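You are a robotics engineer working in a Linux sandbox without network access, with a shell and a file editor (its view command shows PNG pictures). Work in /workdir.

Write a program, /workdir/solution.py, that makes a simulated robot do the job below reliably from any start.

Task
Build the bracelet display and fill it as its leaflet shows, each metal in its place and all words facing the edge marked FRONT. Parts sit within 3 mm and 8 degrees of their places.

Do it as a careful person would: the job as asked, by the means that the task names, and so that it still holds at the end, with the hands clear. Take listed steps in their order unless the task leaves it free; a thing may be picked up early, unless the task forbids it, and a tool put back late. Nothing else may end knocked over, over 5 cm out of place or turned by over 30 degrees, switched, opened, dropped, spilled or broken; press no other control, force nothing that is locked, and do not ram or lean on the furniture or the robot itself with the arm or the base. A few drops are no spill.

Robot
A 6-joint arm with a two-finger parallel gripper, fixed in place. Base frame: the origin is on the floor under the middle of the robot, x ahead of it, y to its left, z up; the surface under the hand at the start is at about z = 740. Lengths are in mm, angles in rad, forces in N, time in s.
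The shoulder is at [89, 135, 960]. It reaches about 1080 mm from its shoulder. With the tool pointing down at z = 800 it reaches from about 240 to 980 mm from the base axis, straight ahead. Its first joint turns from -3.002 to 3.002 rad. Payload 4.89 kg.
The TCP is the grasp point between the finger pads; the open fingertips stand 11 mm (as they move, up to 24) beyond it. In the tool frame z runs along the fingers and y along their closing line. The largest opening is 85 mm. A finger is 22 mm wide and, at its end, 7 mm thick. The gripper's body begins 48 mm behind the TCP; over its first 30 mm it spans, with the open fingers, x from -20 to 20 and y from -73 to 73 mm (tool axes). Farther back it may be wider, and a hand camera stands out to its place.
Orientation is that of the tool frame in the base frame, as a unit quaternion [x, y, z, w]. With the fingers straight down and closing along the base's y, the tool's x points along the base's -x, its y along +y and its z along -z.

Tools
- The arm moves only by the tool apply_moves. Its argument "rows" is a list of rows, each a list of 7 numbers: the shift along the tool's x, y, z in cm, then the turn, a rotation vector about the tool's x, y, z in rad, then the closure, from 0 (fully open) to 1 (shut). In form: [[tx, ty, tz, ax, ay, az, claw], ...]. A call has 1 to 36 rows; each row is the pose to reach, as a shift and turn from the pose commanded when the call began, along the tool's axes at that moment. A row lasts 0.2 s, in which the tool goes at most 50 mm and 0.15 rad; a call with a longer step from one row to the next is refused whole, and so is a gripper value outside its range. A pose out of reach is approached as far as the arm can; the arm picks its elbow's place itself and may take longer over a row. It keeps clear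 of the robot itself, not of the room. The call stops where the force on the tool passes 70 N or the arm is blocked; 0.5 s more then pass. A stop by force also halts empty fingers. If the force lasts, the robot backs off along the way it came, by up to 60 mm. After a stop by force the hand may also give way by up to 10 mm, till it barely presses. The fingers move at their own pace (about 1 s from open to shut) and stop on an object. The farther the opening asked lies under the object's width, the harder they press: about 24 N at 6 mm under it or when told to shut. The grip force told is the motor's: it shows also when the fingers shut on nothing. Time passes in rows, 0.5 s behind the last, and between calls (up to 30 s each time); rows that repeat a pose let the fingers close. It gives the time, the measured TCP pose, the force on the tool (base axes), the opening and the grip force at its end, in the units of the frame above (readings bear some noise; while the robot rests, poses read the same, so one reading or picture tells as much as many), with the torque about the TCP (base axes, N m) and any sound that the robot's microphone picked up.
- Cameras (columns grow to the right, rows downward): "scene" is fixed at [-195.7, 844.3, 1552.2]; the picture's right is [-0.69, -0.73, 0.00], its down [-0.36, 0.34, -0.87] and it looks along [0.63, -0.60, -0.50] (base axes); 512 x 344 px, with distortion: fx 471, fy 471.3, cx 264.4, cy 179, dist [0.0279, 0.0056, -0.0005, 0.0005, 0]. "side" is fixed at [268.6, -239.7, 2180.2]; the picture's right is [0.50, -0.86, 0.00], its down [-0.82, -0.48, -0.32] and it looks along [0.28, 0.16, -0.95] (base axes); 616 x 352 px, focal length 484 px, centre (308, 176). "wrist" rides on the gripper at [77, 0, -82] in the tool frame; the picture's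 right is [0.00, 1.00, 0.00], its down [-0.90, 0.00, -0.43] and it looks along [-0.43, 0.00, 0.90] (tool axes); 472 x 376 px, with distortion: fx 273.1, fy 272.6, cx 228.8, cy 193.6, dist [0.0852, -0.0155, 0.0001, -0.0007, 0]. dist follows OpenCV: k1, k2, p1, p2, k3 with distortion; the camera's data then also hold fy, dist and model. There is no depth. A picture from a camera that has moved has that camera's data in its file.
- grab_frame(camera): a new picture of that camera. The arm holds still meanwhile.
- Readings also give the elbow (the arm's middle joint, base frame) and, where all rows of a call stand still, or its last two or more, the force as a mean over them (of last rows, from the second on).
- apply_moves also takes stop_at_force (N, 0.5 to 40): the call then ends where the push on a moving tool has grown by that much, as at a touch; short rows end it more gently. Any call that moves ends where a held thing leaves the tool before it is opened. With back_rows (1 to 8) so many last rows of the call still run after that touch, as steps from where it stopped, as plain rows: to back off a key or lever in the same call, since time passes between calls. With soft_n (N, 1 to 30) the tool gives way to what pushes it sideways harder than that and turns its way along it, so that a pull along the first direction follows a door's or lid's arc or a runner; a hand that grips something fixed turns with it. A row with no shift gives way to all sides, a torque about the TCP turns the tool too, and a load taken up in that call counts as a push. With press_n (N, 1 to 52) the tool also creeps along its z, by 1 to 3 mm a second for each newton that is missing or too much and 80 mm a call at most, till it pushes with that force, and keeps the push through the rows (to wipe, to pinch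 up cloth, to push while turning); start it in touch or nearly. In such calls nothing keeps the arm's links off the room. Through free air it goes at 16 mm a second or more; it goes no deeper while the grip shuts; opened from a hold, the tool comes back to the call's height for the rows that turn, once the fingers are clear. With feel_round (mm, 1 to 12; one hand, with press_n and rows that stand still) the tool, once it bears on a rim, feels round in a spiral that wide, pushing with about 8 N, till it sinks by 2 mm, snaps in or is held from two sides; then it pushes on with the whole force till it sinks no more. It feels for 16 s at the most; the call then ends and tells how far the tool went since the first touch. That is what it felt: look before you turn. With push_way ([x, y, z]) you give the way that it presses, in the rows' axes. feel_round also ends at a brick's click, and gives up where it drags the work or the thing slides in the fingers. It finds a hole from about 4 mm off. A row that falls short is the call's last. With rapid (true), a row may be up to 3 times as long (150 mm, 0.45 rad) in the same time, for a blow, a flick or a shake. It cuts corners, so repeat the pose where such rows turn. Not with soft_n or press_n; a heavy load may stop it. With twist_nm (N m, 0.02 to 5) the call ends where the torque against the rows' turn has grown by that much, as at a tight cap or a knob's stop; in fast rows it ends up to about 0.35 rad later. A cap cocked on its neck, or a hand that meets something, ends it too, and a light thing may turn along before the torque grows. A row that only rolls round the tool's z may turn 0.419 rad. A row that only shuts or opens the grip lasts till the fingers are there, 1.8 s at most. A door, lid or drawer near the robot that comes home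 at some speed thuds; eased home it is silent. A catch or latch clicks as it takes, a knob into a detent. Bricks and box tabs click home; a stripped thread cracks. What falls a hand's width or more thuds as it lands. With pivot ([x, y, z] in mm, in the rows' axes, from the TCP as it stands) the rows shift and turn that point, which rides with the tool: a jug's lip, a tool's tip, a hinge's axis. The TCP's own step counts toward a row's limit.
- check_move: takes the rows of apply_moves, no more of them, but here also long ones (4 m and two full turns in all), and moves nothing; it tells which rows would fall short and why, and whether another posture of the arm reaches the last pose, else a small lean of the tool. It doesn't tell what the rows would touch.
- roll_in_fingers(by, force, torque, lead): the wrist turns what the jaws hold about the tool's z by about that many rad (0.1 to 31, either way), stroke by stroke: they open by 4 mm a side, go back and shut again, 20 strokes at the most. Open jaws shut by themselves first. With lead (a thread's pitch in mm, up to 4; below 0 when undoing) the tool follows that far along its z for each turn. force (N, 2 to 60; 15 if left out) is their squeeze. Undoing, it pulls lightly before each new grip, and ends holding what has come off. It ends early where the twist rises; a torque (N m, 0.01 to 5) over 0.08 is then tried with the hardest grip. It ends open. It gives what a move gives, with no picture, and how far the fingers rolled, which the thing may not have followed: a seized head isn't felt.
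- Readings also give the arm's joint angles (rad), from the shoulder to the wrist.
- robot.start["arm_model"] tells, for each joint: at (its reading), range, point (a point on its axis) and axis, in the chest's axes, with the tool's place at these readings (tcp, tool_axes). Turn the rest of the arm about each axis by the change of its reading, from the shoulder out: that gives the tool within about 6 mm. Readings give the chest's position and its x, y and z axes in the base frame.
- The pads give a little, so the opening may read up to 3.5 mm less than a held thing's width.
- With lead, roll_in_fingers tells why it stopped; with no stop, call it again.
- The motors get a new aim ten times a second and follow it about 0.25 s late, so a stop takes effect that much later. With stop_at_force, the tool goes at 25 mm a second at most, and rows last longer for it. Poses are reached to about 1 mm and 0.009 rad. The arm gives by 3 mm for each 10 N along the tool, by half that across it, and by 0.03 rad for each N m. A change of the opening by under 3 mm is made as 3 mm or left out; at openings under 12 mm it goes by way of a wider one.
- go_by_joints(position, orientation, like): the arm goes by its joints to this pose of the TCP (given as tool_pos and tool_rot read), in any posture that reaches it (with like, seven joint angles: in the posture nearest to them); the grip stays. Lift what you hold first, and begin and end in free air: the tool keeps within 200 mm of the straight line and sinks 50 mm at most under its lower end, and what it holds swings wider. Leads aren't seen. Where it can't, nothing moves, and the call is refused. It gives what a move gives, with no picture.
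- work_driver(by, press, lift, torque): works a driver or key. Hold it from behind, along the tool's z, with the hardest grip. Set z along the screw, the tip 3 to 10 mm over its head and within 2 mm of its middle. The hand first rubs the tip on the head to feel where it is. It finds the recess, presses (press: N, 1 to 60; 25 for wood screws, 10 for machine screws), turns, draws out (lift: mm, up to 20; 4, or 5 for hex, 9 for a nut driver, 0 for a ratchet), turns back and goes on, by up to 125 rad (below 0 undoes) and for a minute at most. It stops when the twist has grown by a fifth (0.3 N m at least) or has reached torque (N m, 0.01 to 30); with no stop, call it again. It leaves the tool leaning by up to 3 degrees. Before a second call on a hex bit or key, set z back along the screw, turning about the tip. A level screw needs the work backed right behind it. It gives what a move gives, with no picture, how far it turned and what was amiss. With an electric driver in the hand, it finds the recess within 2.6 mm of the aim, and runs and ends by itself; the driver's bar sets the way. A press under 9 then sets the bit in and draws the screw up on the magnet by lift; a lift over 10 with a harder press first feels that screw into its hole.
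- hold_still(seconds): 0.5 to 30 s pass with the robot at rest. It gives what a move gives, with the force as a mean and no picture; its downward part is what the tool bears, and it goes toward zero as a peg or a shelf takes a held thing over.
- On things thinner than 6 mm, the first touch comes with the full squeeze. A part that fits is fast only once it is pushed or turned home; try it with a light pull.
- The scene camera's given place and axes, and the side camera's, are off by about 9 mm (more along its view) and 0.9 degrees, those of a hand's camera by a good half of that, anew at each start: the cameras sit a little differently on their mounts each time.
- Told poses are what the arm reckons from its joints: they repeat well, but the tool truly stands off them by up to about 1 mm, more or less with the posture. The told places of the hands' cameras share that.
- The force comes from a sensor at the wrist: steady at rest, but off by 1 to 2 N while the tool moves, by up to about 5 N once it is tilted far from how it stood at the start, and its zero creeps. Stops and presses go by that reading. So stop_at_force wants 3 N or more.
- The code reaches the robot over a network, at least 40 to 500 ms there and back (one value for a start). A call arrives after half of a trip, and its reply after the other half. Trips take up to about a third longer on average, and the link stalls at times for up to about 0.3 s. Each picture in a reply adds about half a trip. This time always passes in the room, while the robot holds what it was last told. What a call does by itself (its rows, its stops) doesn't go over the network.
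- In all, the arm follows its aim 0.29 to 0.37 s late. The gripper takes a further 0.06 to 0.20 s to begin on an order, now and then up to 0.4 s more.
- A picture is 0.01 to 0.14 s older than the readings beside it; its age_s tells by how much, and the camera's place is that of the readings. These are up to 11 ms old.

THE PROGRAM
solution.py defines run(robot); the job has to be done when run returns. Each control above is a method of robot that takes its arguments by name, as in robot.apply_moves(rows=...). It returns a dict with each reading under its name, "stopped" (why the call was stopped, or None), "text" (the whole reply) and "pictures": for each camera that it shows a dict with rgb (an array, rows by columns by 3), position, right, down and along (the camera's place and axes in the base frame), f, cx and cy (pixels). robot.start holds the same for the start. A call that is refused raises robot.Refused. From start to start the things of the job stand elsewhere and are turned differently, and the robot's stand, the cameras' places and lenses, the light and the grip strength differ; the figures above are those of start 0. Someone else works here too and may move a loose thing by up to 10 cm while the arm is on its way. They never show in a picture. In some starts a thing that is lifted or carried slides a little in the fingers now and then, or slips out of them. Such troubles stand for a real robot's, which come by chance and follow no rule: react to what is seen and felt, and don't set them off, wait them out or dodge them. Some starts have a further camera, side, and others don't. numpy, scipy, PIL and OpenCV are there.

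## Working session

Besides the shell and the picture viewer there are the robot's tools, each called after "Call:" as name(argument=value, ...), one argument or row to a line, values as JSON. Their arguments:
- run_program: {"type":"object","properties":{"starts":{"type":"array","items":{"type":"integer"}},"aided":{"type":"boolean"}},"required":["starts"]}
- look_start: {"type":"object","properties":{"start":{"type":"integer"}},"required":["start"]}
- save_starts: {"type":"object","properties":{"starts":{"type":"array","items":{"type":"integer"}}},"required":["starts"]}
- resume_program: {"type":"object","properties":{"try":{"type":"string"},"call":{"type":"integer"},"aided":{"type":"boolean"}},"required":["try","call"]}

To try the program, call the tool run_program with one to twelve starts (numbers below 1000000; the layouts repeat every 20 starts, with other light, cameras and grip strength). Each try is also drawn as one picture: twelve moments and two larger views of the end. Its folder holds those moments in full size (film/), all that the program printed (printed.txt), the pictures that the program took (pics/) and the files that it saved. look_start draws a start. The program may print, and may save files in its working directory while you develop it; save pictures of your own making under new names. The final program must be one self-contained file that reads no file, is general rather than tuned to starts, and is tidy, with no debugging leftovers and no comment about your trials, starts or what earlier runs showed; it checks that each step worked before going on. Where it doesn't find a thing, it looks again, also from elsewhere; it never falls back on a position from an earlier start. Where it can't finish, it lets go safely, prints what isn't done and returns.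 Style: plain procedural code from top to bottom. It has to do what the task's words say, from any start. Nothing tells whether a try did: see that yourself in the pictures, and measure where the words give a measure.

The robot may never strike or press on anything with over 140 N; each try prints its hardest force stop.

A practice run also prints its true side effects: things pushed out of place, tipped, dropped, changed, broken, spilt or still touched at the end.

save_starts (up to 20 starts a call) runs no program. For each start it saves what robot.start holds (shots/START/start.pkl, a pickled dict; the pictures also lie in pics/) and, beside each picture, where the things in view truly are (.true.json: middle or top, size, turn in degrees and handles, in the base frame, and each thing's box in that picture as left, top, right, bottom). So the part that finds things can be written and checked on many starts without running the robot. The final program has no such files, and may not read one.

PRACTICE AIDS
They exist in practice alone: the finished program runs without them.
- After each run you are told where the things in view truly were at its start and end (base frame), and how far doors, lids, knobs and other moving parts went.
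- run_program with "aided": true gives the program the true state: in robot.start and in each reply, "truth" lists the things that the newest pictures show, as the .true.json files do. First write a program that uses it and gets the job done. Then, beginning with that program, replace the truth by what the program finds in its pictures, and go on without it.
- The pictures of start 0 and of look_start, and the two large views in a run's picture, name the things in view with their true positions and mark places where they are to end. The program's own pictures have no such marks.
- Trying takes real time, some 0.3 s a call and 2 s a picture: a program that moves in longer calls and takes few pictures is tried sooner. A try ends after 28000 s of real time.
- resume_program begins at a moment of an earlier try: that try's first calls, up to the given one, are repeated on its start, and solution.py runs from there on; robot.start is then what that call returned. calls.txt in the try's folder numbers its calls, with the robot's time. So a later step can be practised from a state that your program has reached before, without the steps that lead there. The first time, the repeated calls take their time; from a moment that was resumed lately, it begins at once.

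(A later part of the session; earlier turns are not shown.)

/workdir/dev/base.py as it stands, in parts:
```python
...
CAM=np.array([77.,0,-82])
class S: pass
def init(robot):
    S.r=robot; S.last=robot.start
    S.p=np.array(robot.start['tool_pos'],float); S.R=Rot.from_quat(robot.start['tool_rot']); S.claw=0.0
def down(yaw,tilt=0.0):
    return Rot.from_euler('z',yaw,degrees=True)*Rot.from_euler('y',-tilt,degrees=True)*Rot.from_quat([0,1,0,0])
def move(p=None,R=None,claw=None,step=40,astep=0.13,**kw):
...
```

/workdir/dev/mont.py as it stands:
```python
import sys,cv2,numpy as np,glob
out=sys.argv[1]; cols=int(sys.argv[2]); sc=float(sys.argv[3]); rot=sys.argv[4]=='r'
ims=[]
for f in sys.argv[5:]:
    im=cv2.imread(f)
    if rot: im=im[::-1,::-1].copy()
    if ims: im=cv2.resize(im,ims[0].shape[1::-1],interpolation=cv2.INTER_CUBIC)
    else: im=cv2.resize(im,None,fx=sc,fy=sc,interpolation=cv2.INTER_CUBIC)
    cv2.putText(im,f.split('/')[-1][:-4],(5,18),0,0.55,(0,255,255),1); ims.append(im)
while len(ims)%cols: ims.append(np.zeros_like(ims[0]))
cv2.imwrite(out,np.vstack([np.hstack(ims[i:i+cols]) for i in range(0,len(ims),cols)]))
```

View /workdir/pics/a.png

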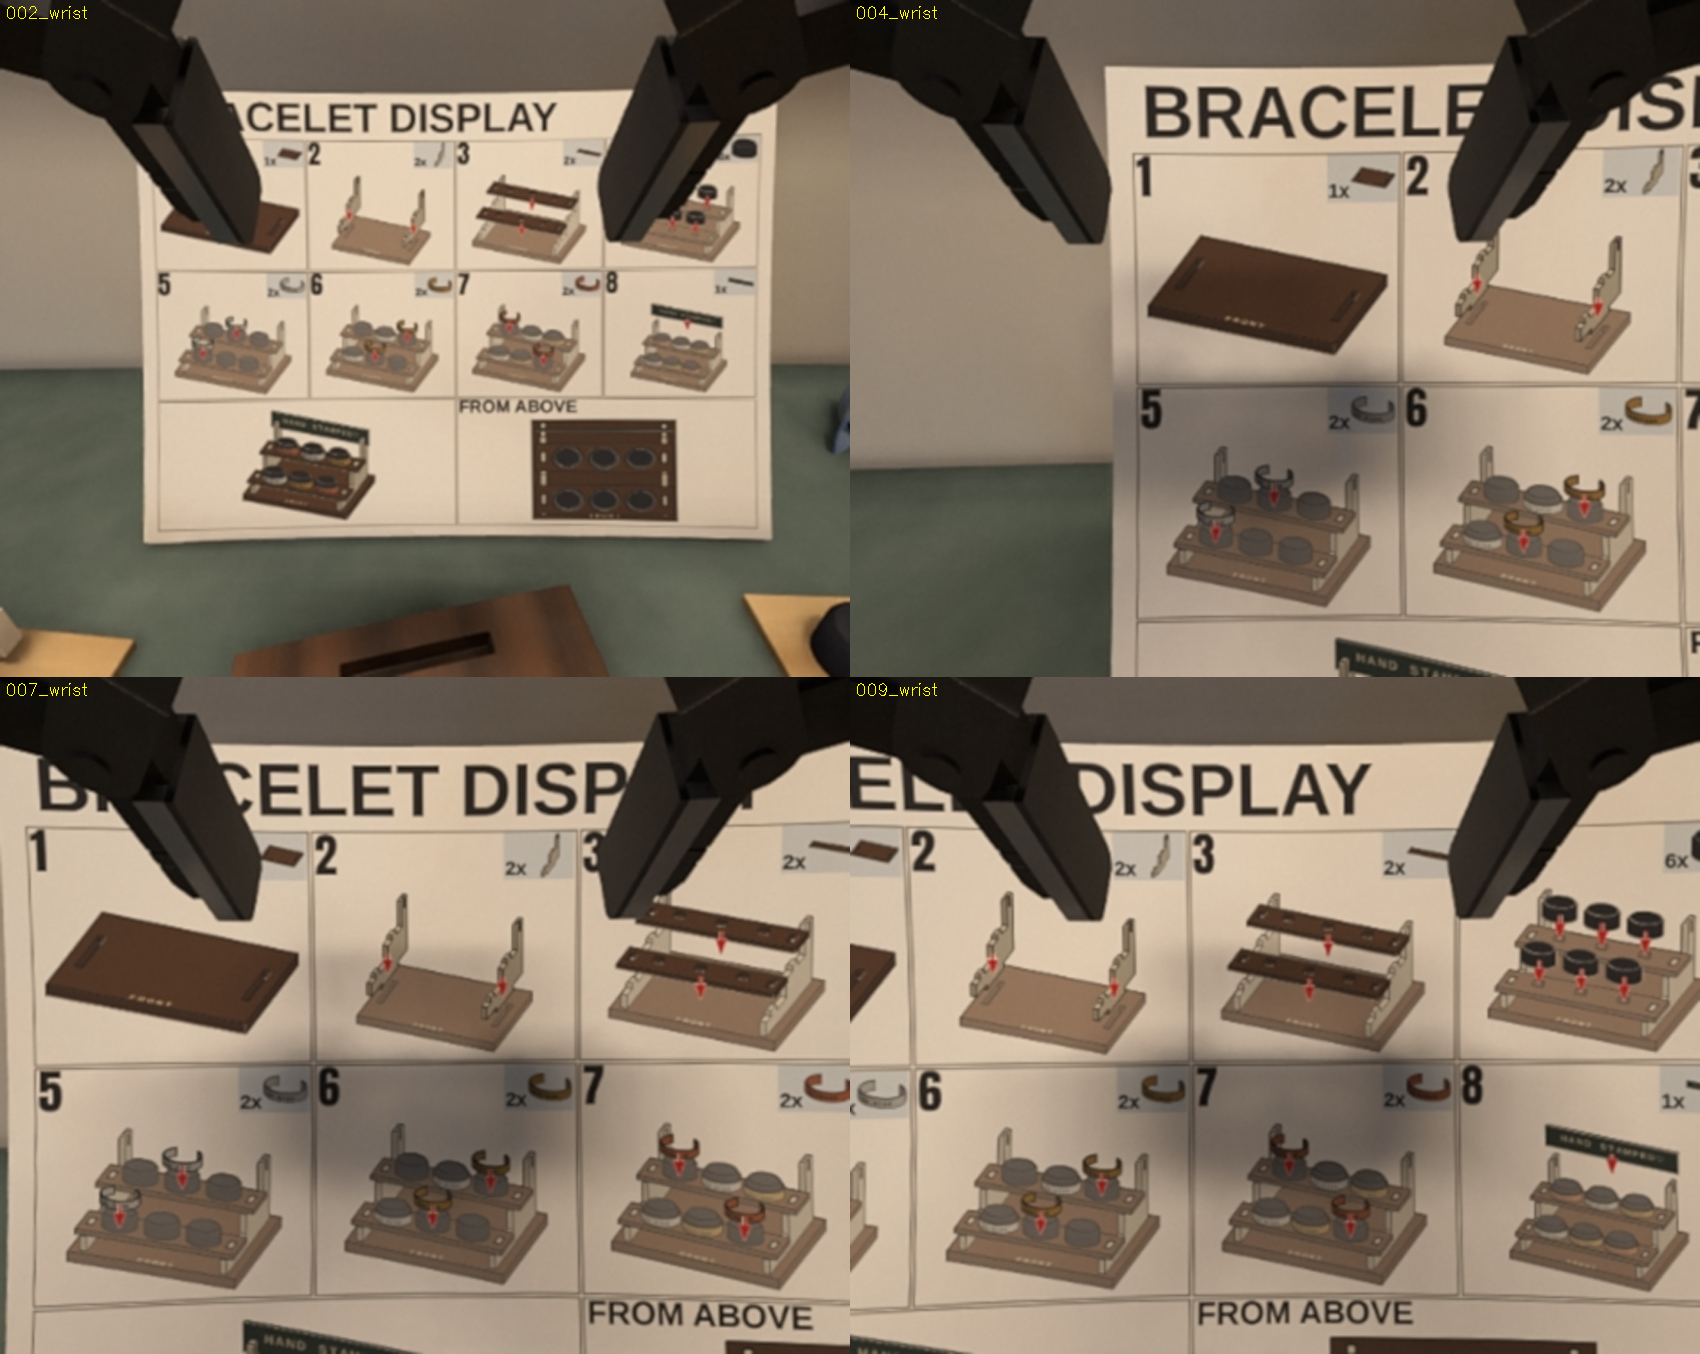

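View /workdir/pics/b.png

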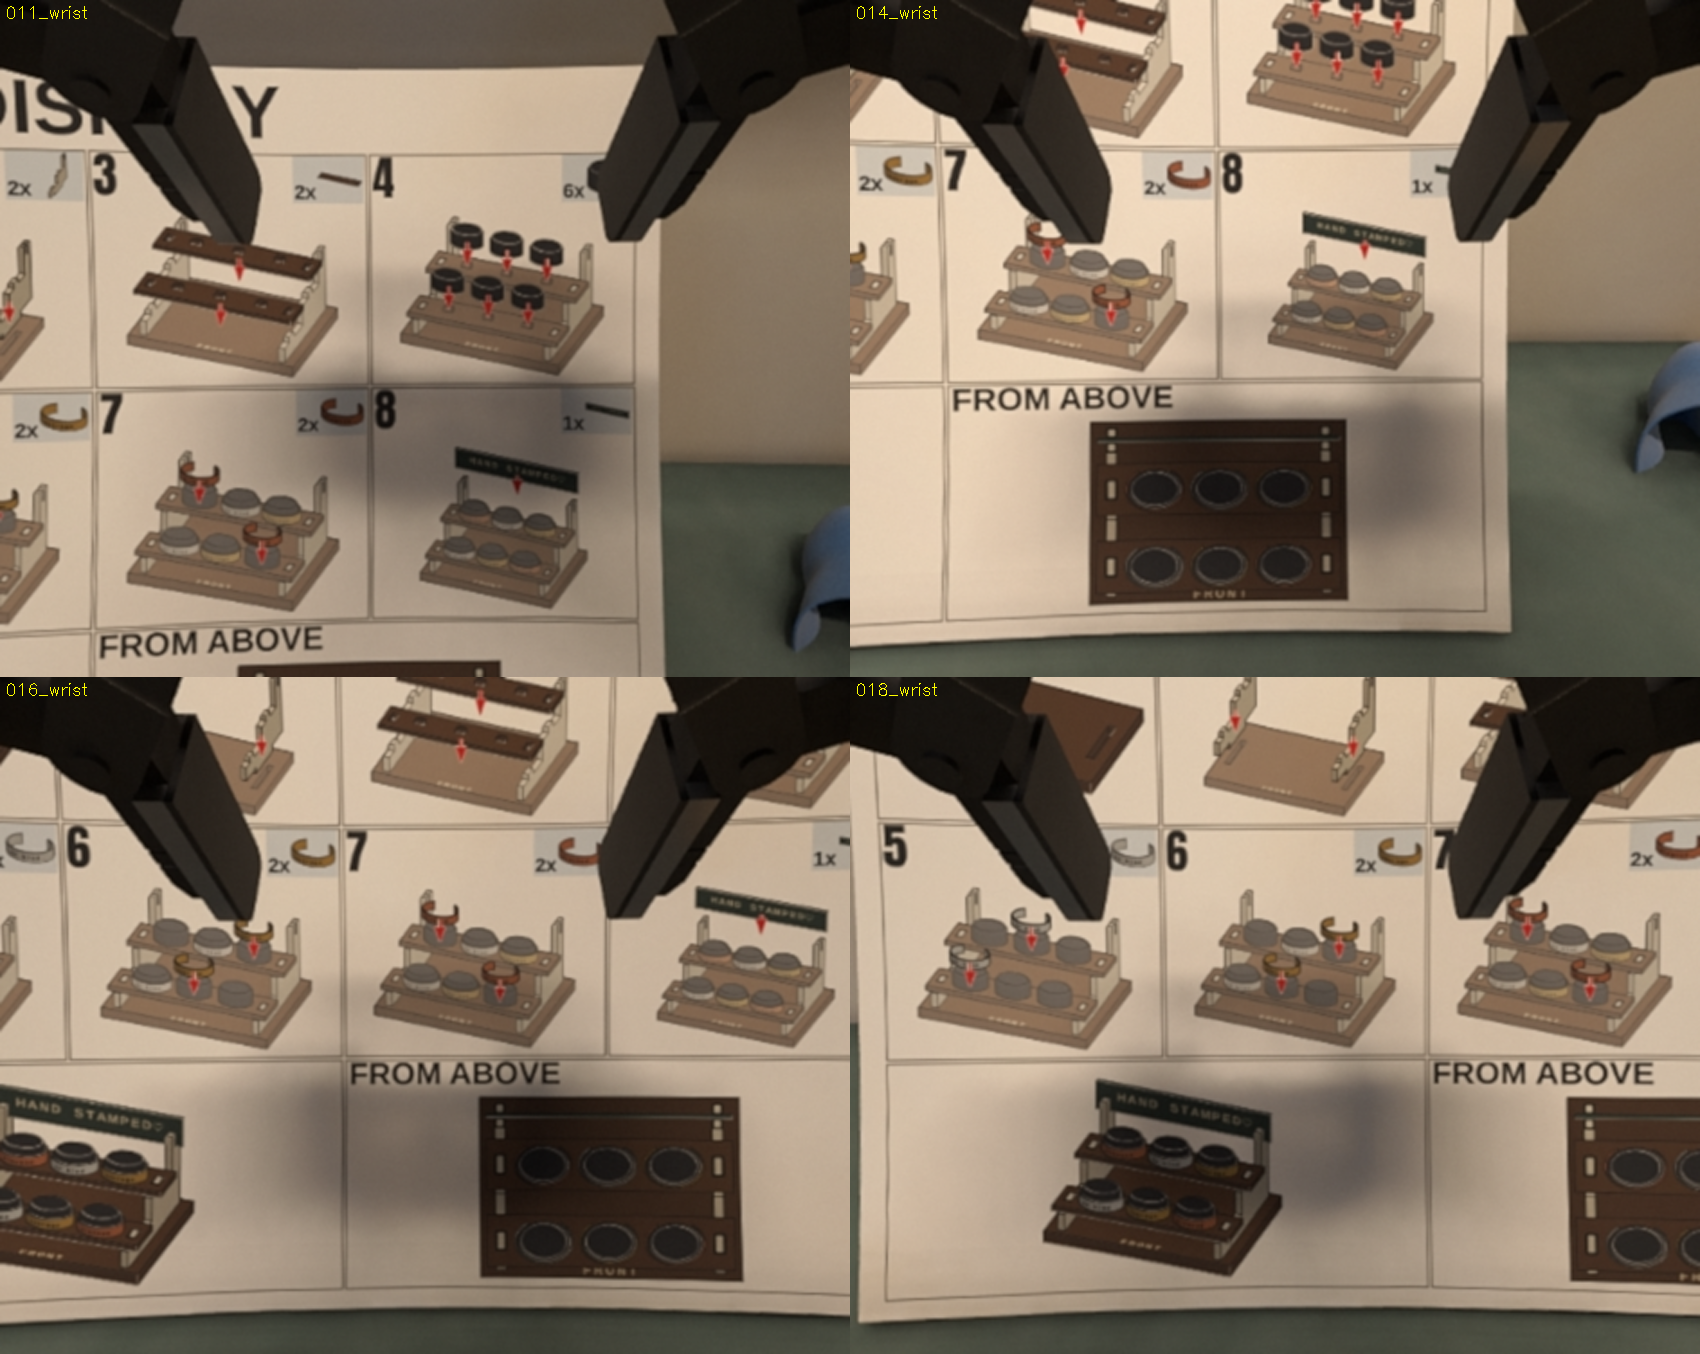

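View /workdir/pics/c.png

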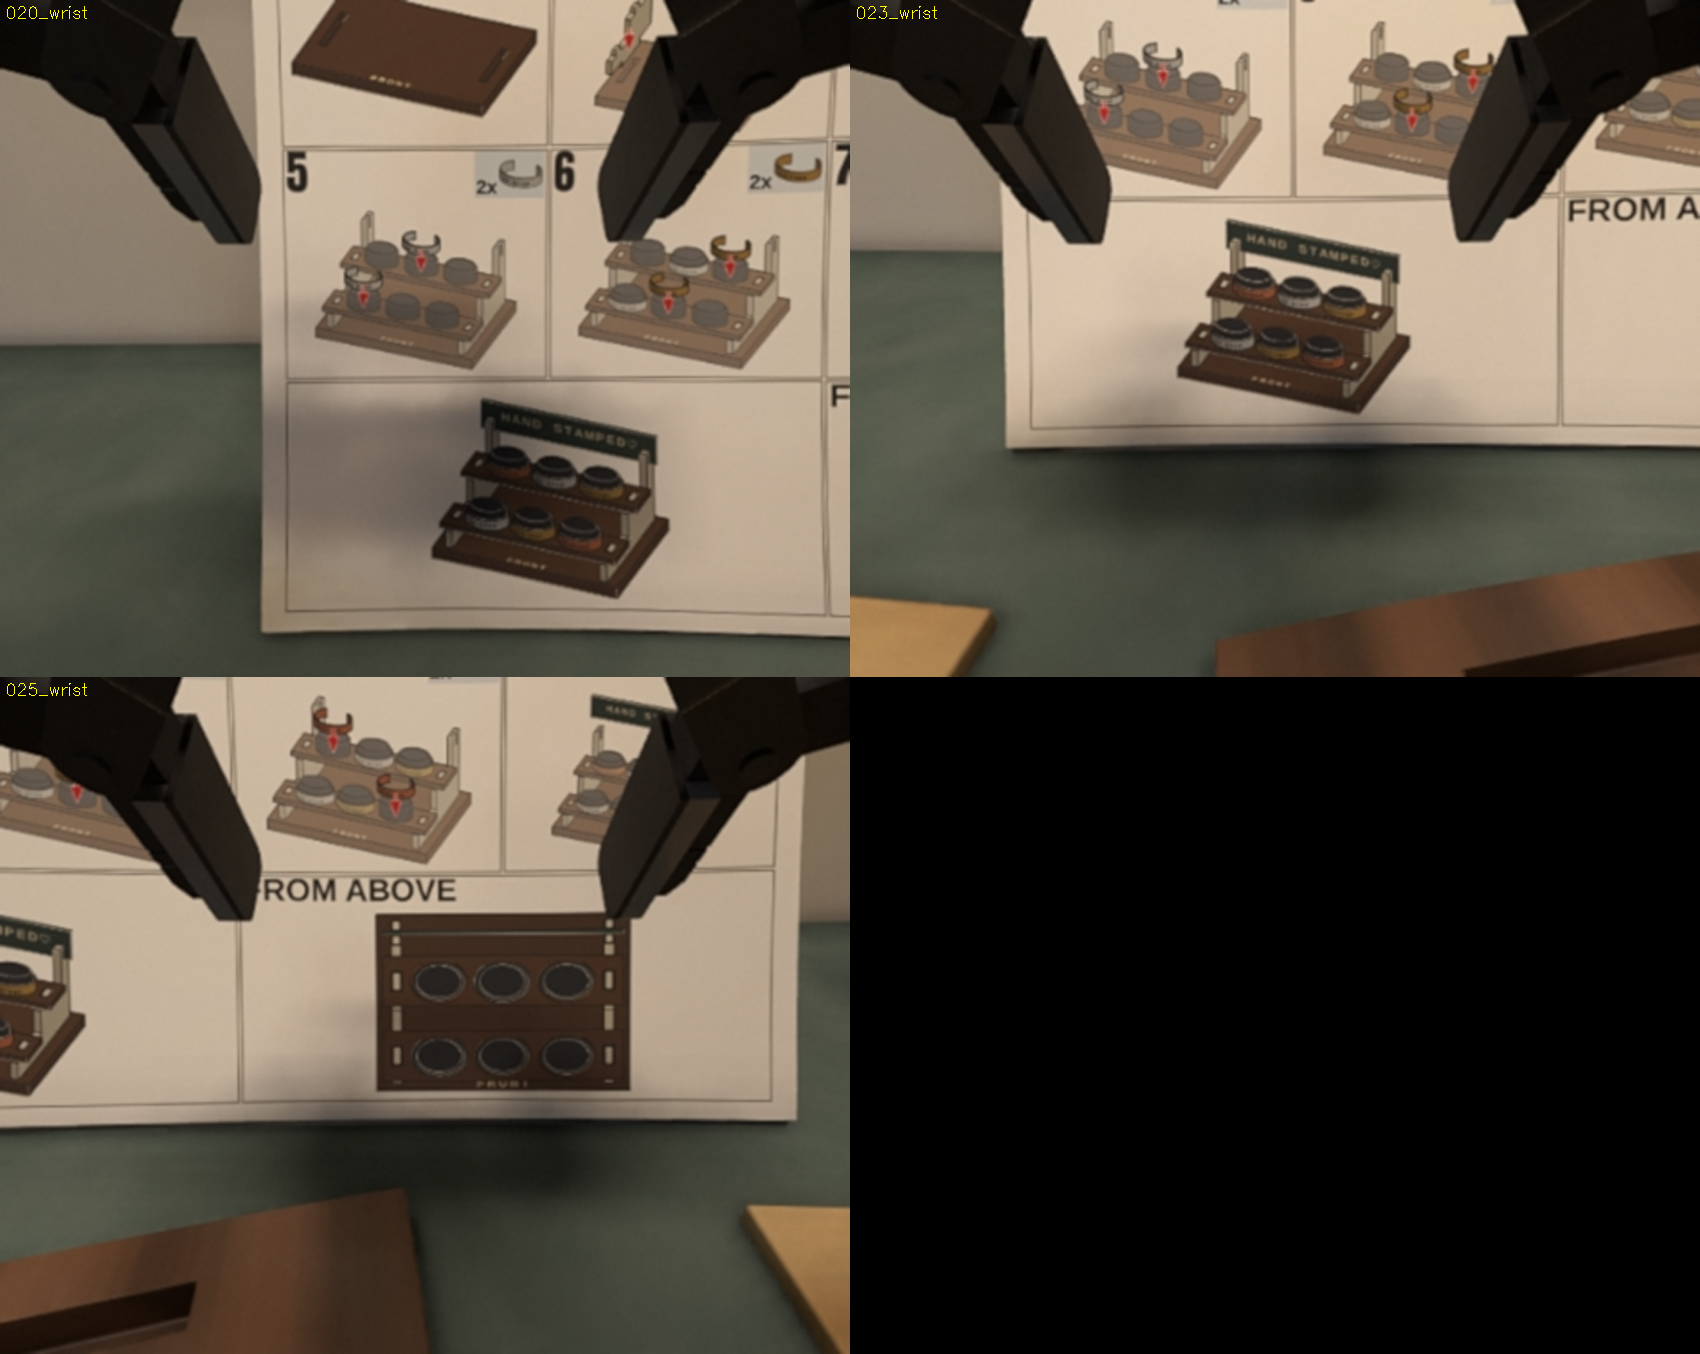

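```bash
cd /workdir; cat dev/base.py > solution.py; cat >> solution.py <<'EOF'
def lookat(t,yaw,tilt,d,up=12):
    R=down(yaw,tilt)
    a=R.apply([-np.sin(np.radians(25.5-up)),0,np.cos(np.radians(25.5-up))])
    if up: a=R.apply([-np.sin(np.radians(25.5-up)),0,np.cos(np.radians(25.5-up))])
    c=np.array(t)-a*d
    p=c-R.apply(CAM)
    move([S.p[0],S.p[1],max(S.p[2],960)]); move([p[0],p[1],max(p[2],960)],R); r=move(p,R)
    print(t,yaw,tilt,d,r['tool_pos'],np.round(p))
    S.r.grab_frame(camera='wrist')
def run(robot):
    init(robot)
    lookat([667,-17,758],0,0,260)
    lookat([667,-17,758],-80,0,260)
    lookat([578,0,758],-80,-10,160)
    lookat([607,325,770],-8,0,260)
    lookat([595,245,770],-8,0,160)
    lookat([620,410,770],-8,0,160)
    lookat([607,325,770],-8,40,200)
    lookat([778,302,830],-8,-10,230)
    lookat([778,302,830],-8,35,230)
    lookat([778,302,830],-8,50,200)
    lookat([778,302,830],-98,30,250)
    lookat([778,302,830],82,30,250)
    lookat([778,360,860],82,0,170)
    lookat([778,302,810],172,35,230)
    lookat([680,-325,760],0,0,280)
    lookat([610,-280,760],0,0,160)
    lookat([740,-280,760],0,0,160)
    lookat([610,-280,760],0,45,170)
    lookat([740,-280,760],-60,45,190)
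EOF
```

```text
(no output)
```

Call:
run_program(
  starts=[0],
)

```text
start 0: the program ran to its end; ended at 90 s after 76 calls; force stops 0; side effects: none; picture: runs/004_start0/film.png
truly, at the start (base frame, mm): display plinth middle [667.0, -17.0, 749.0], turned -169.0 degrees; stepped side middle [758.0, 305.0, 815.0], turned -8.0 degrees; cuff former middle [715.0, -235.0, 761.0], turned -90.0 degrees; aluminium wide cuff middle [573.0, -235.0, 755.0], turned -90.0 degrees; stepped side middle [799.0, 299.0, 815.0], turned -8.0 degrees; cuff former middle [715.0, -325.0, 761.0], turned -90.0 degrees; brass wide cuff middle [563.0, -359.0, 755.0], turned -123.0 degrees; cuff former middle [720.0, -432.0, 761.0], turned 9.0 degrees; cuff former middle [813.0, -447.0, 761.0], turned -25.0 degrees; display step middle [647.0, 319.0, 766.0], turned -98.0 degrees; cuff former middle [785.0, -235.0, 761.0], turned -90.0 degrees; copper wide cuff middle [643.0, -415.0, 755.0], turned -90.0 degrees; display step middle [567.0, 330.0, 766.0], turned -98.0 degrees; cuff former middle [785.0, -325.0, 761.0], turned -90.0 degrees; aluminium wide cuff middle [643.0, -235.0, 755.0], turned -90.0 degrees; brass wide cuff middle [643.0, -325.0, 755.0], turned -90.0 degrees
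truly, at the end (base frame, mm): display plinth middle [667.0, -17.0, 749.0], turned -169.0 degrees; stepped side middle [758.0, 305.0, 815.0], turned -8.0 degrees; cuff former middle [715.0, -235.0, 761.0], turned -90.0 degrees; aluminium wide cuff middle [573.0, -235.0, 755.0], turned -90.0 degrees; stepped side middle [799.0, 299.0, 815.0], turned -8.0 degrees; cuff former middle [715.0, -325.0, 761.0], turned -90.0 degrees; brass wide cuff middle [563.0, -359.0, 755.0], turned -123.0 degrees; cuff former middle [720.0, -432.0, 761.0], turned 9.0 degrees; cuff former middle [813.0, -447.0, 761.0], turned -25.0 degrees; display step middle [647.0, 319.0, 766.0], turned -98.0 degrees; cuff former middle [785.0, -235.0, 761.0], turned -90.0 degrees; copper wide cuff middle [643.0, -415.0, 755.0], turned -90.0 degrees; display step middle [567.0, 330.0, 766.0], turned -98.0 degrees; cuff former middle [785.0, -325.0, 761.0], turned -90.0 degrees; aluminium wide cuff middle [643.0, -235.0, 755.0], turned -90.0 degrees; brass wide cuff middle [643.0, -325.0, 755.0], turned -90.0 degrees
[667, -17, 758] 0 0 260 [683.4, -16.5, 929.1] [683. -17. 929.]
[667, -17, 758] -80 0 260 [669.9, -32.9, 928.9] [670. -33. 929.]
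[578, 0, 758] -80 -10 160 [586.7, -51.1, 823.2] [587. -51. 824.]
[607, 325, 770] -8 0 260 [622.9, 323.1, 940.7] [623. 323. 941.]
[595, 245, 770] -8 0 160 [634.2, 239.8, 843.5] [634. 239. 844.]
[620, 410, 770] -8 0 160 [658.9, 404.6, 842.9] [659. 404. 844.]
[607, 325, 770] -8 40 200 [558.3, 332.3, 876.0] [558. 332. 876.]
[778, 302, 830] -8 -10 230 [824.7, 295.4, 965.3] [825. 295. 965.]
[778, 302, 830] -8 35 230 [716.0, 310.5, 959.6] [716. 311. 959.]
[778, 302, 830] -8 50 200 [711.7, 311.5, 925.6] [712. 311. 926.]
[778, 302, 830] -98 30 250 [784.4, 364.1, 978.4] [787. 366. 979.]
[778, 302, 830] 82 30 250 [770.8, 236.3, 979.1] [769. 238. 979.]
[778, 360, 860] 82 0 170 [780.3, 394.6, 942.5] [783. 397. 943.]
[778, 302, 810] 172 35 230 [814.8, 329.9, 939.7] [840. 293. 939.]
[680, -325, 760] 0 0 280 [331.3, -76.6, 1008.5] [ 692. -325.  950.]
[610, -280, 760] 0 0 160 [336.7, -49.2, 879.9] [ 650. -280.  834.]
[740, -280, 760] 0 0 160 [440.6, -120.2, 911.3] [ 780. -280.  834.]
[610, -280, 760] 0 45 170 [322.2, -15.1, 1000.0] [ 577. -280.  845.]
[740, -280, 760] -60 45 190 [458.9, -62.0, 999.4] [ 715. -237.  856.]
```

```bash
cd /workdir; F=($(ls runs/004_start0/pics/*wrist.png)); python3 dev/mont.py pics/a.png 2 1.8 r ${F[@]:1:4};  python3 dev/mont.py pics/b.png 2 1.8 r ${F[@]:5:4}; python3 dev/mont.py pics/c.png 2 1.8 r ${F[@]:9:6}
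```

```text
(no output)
```

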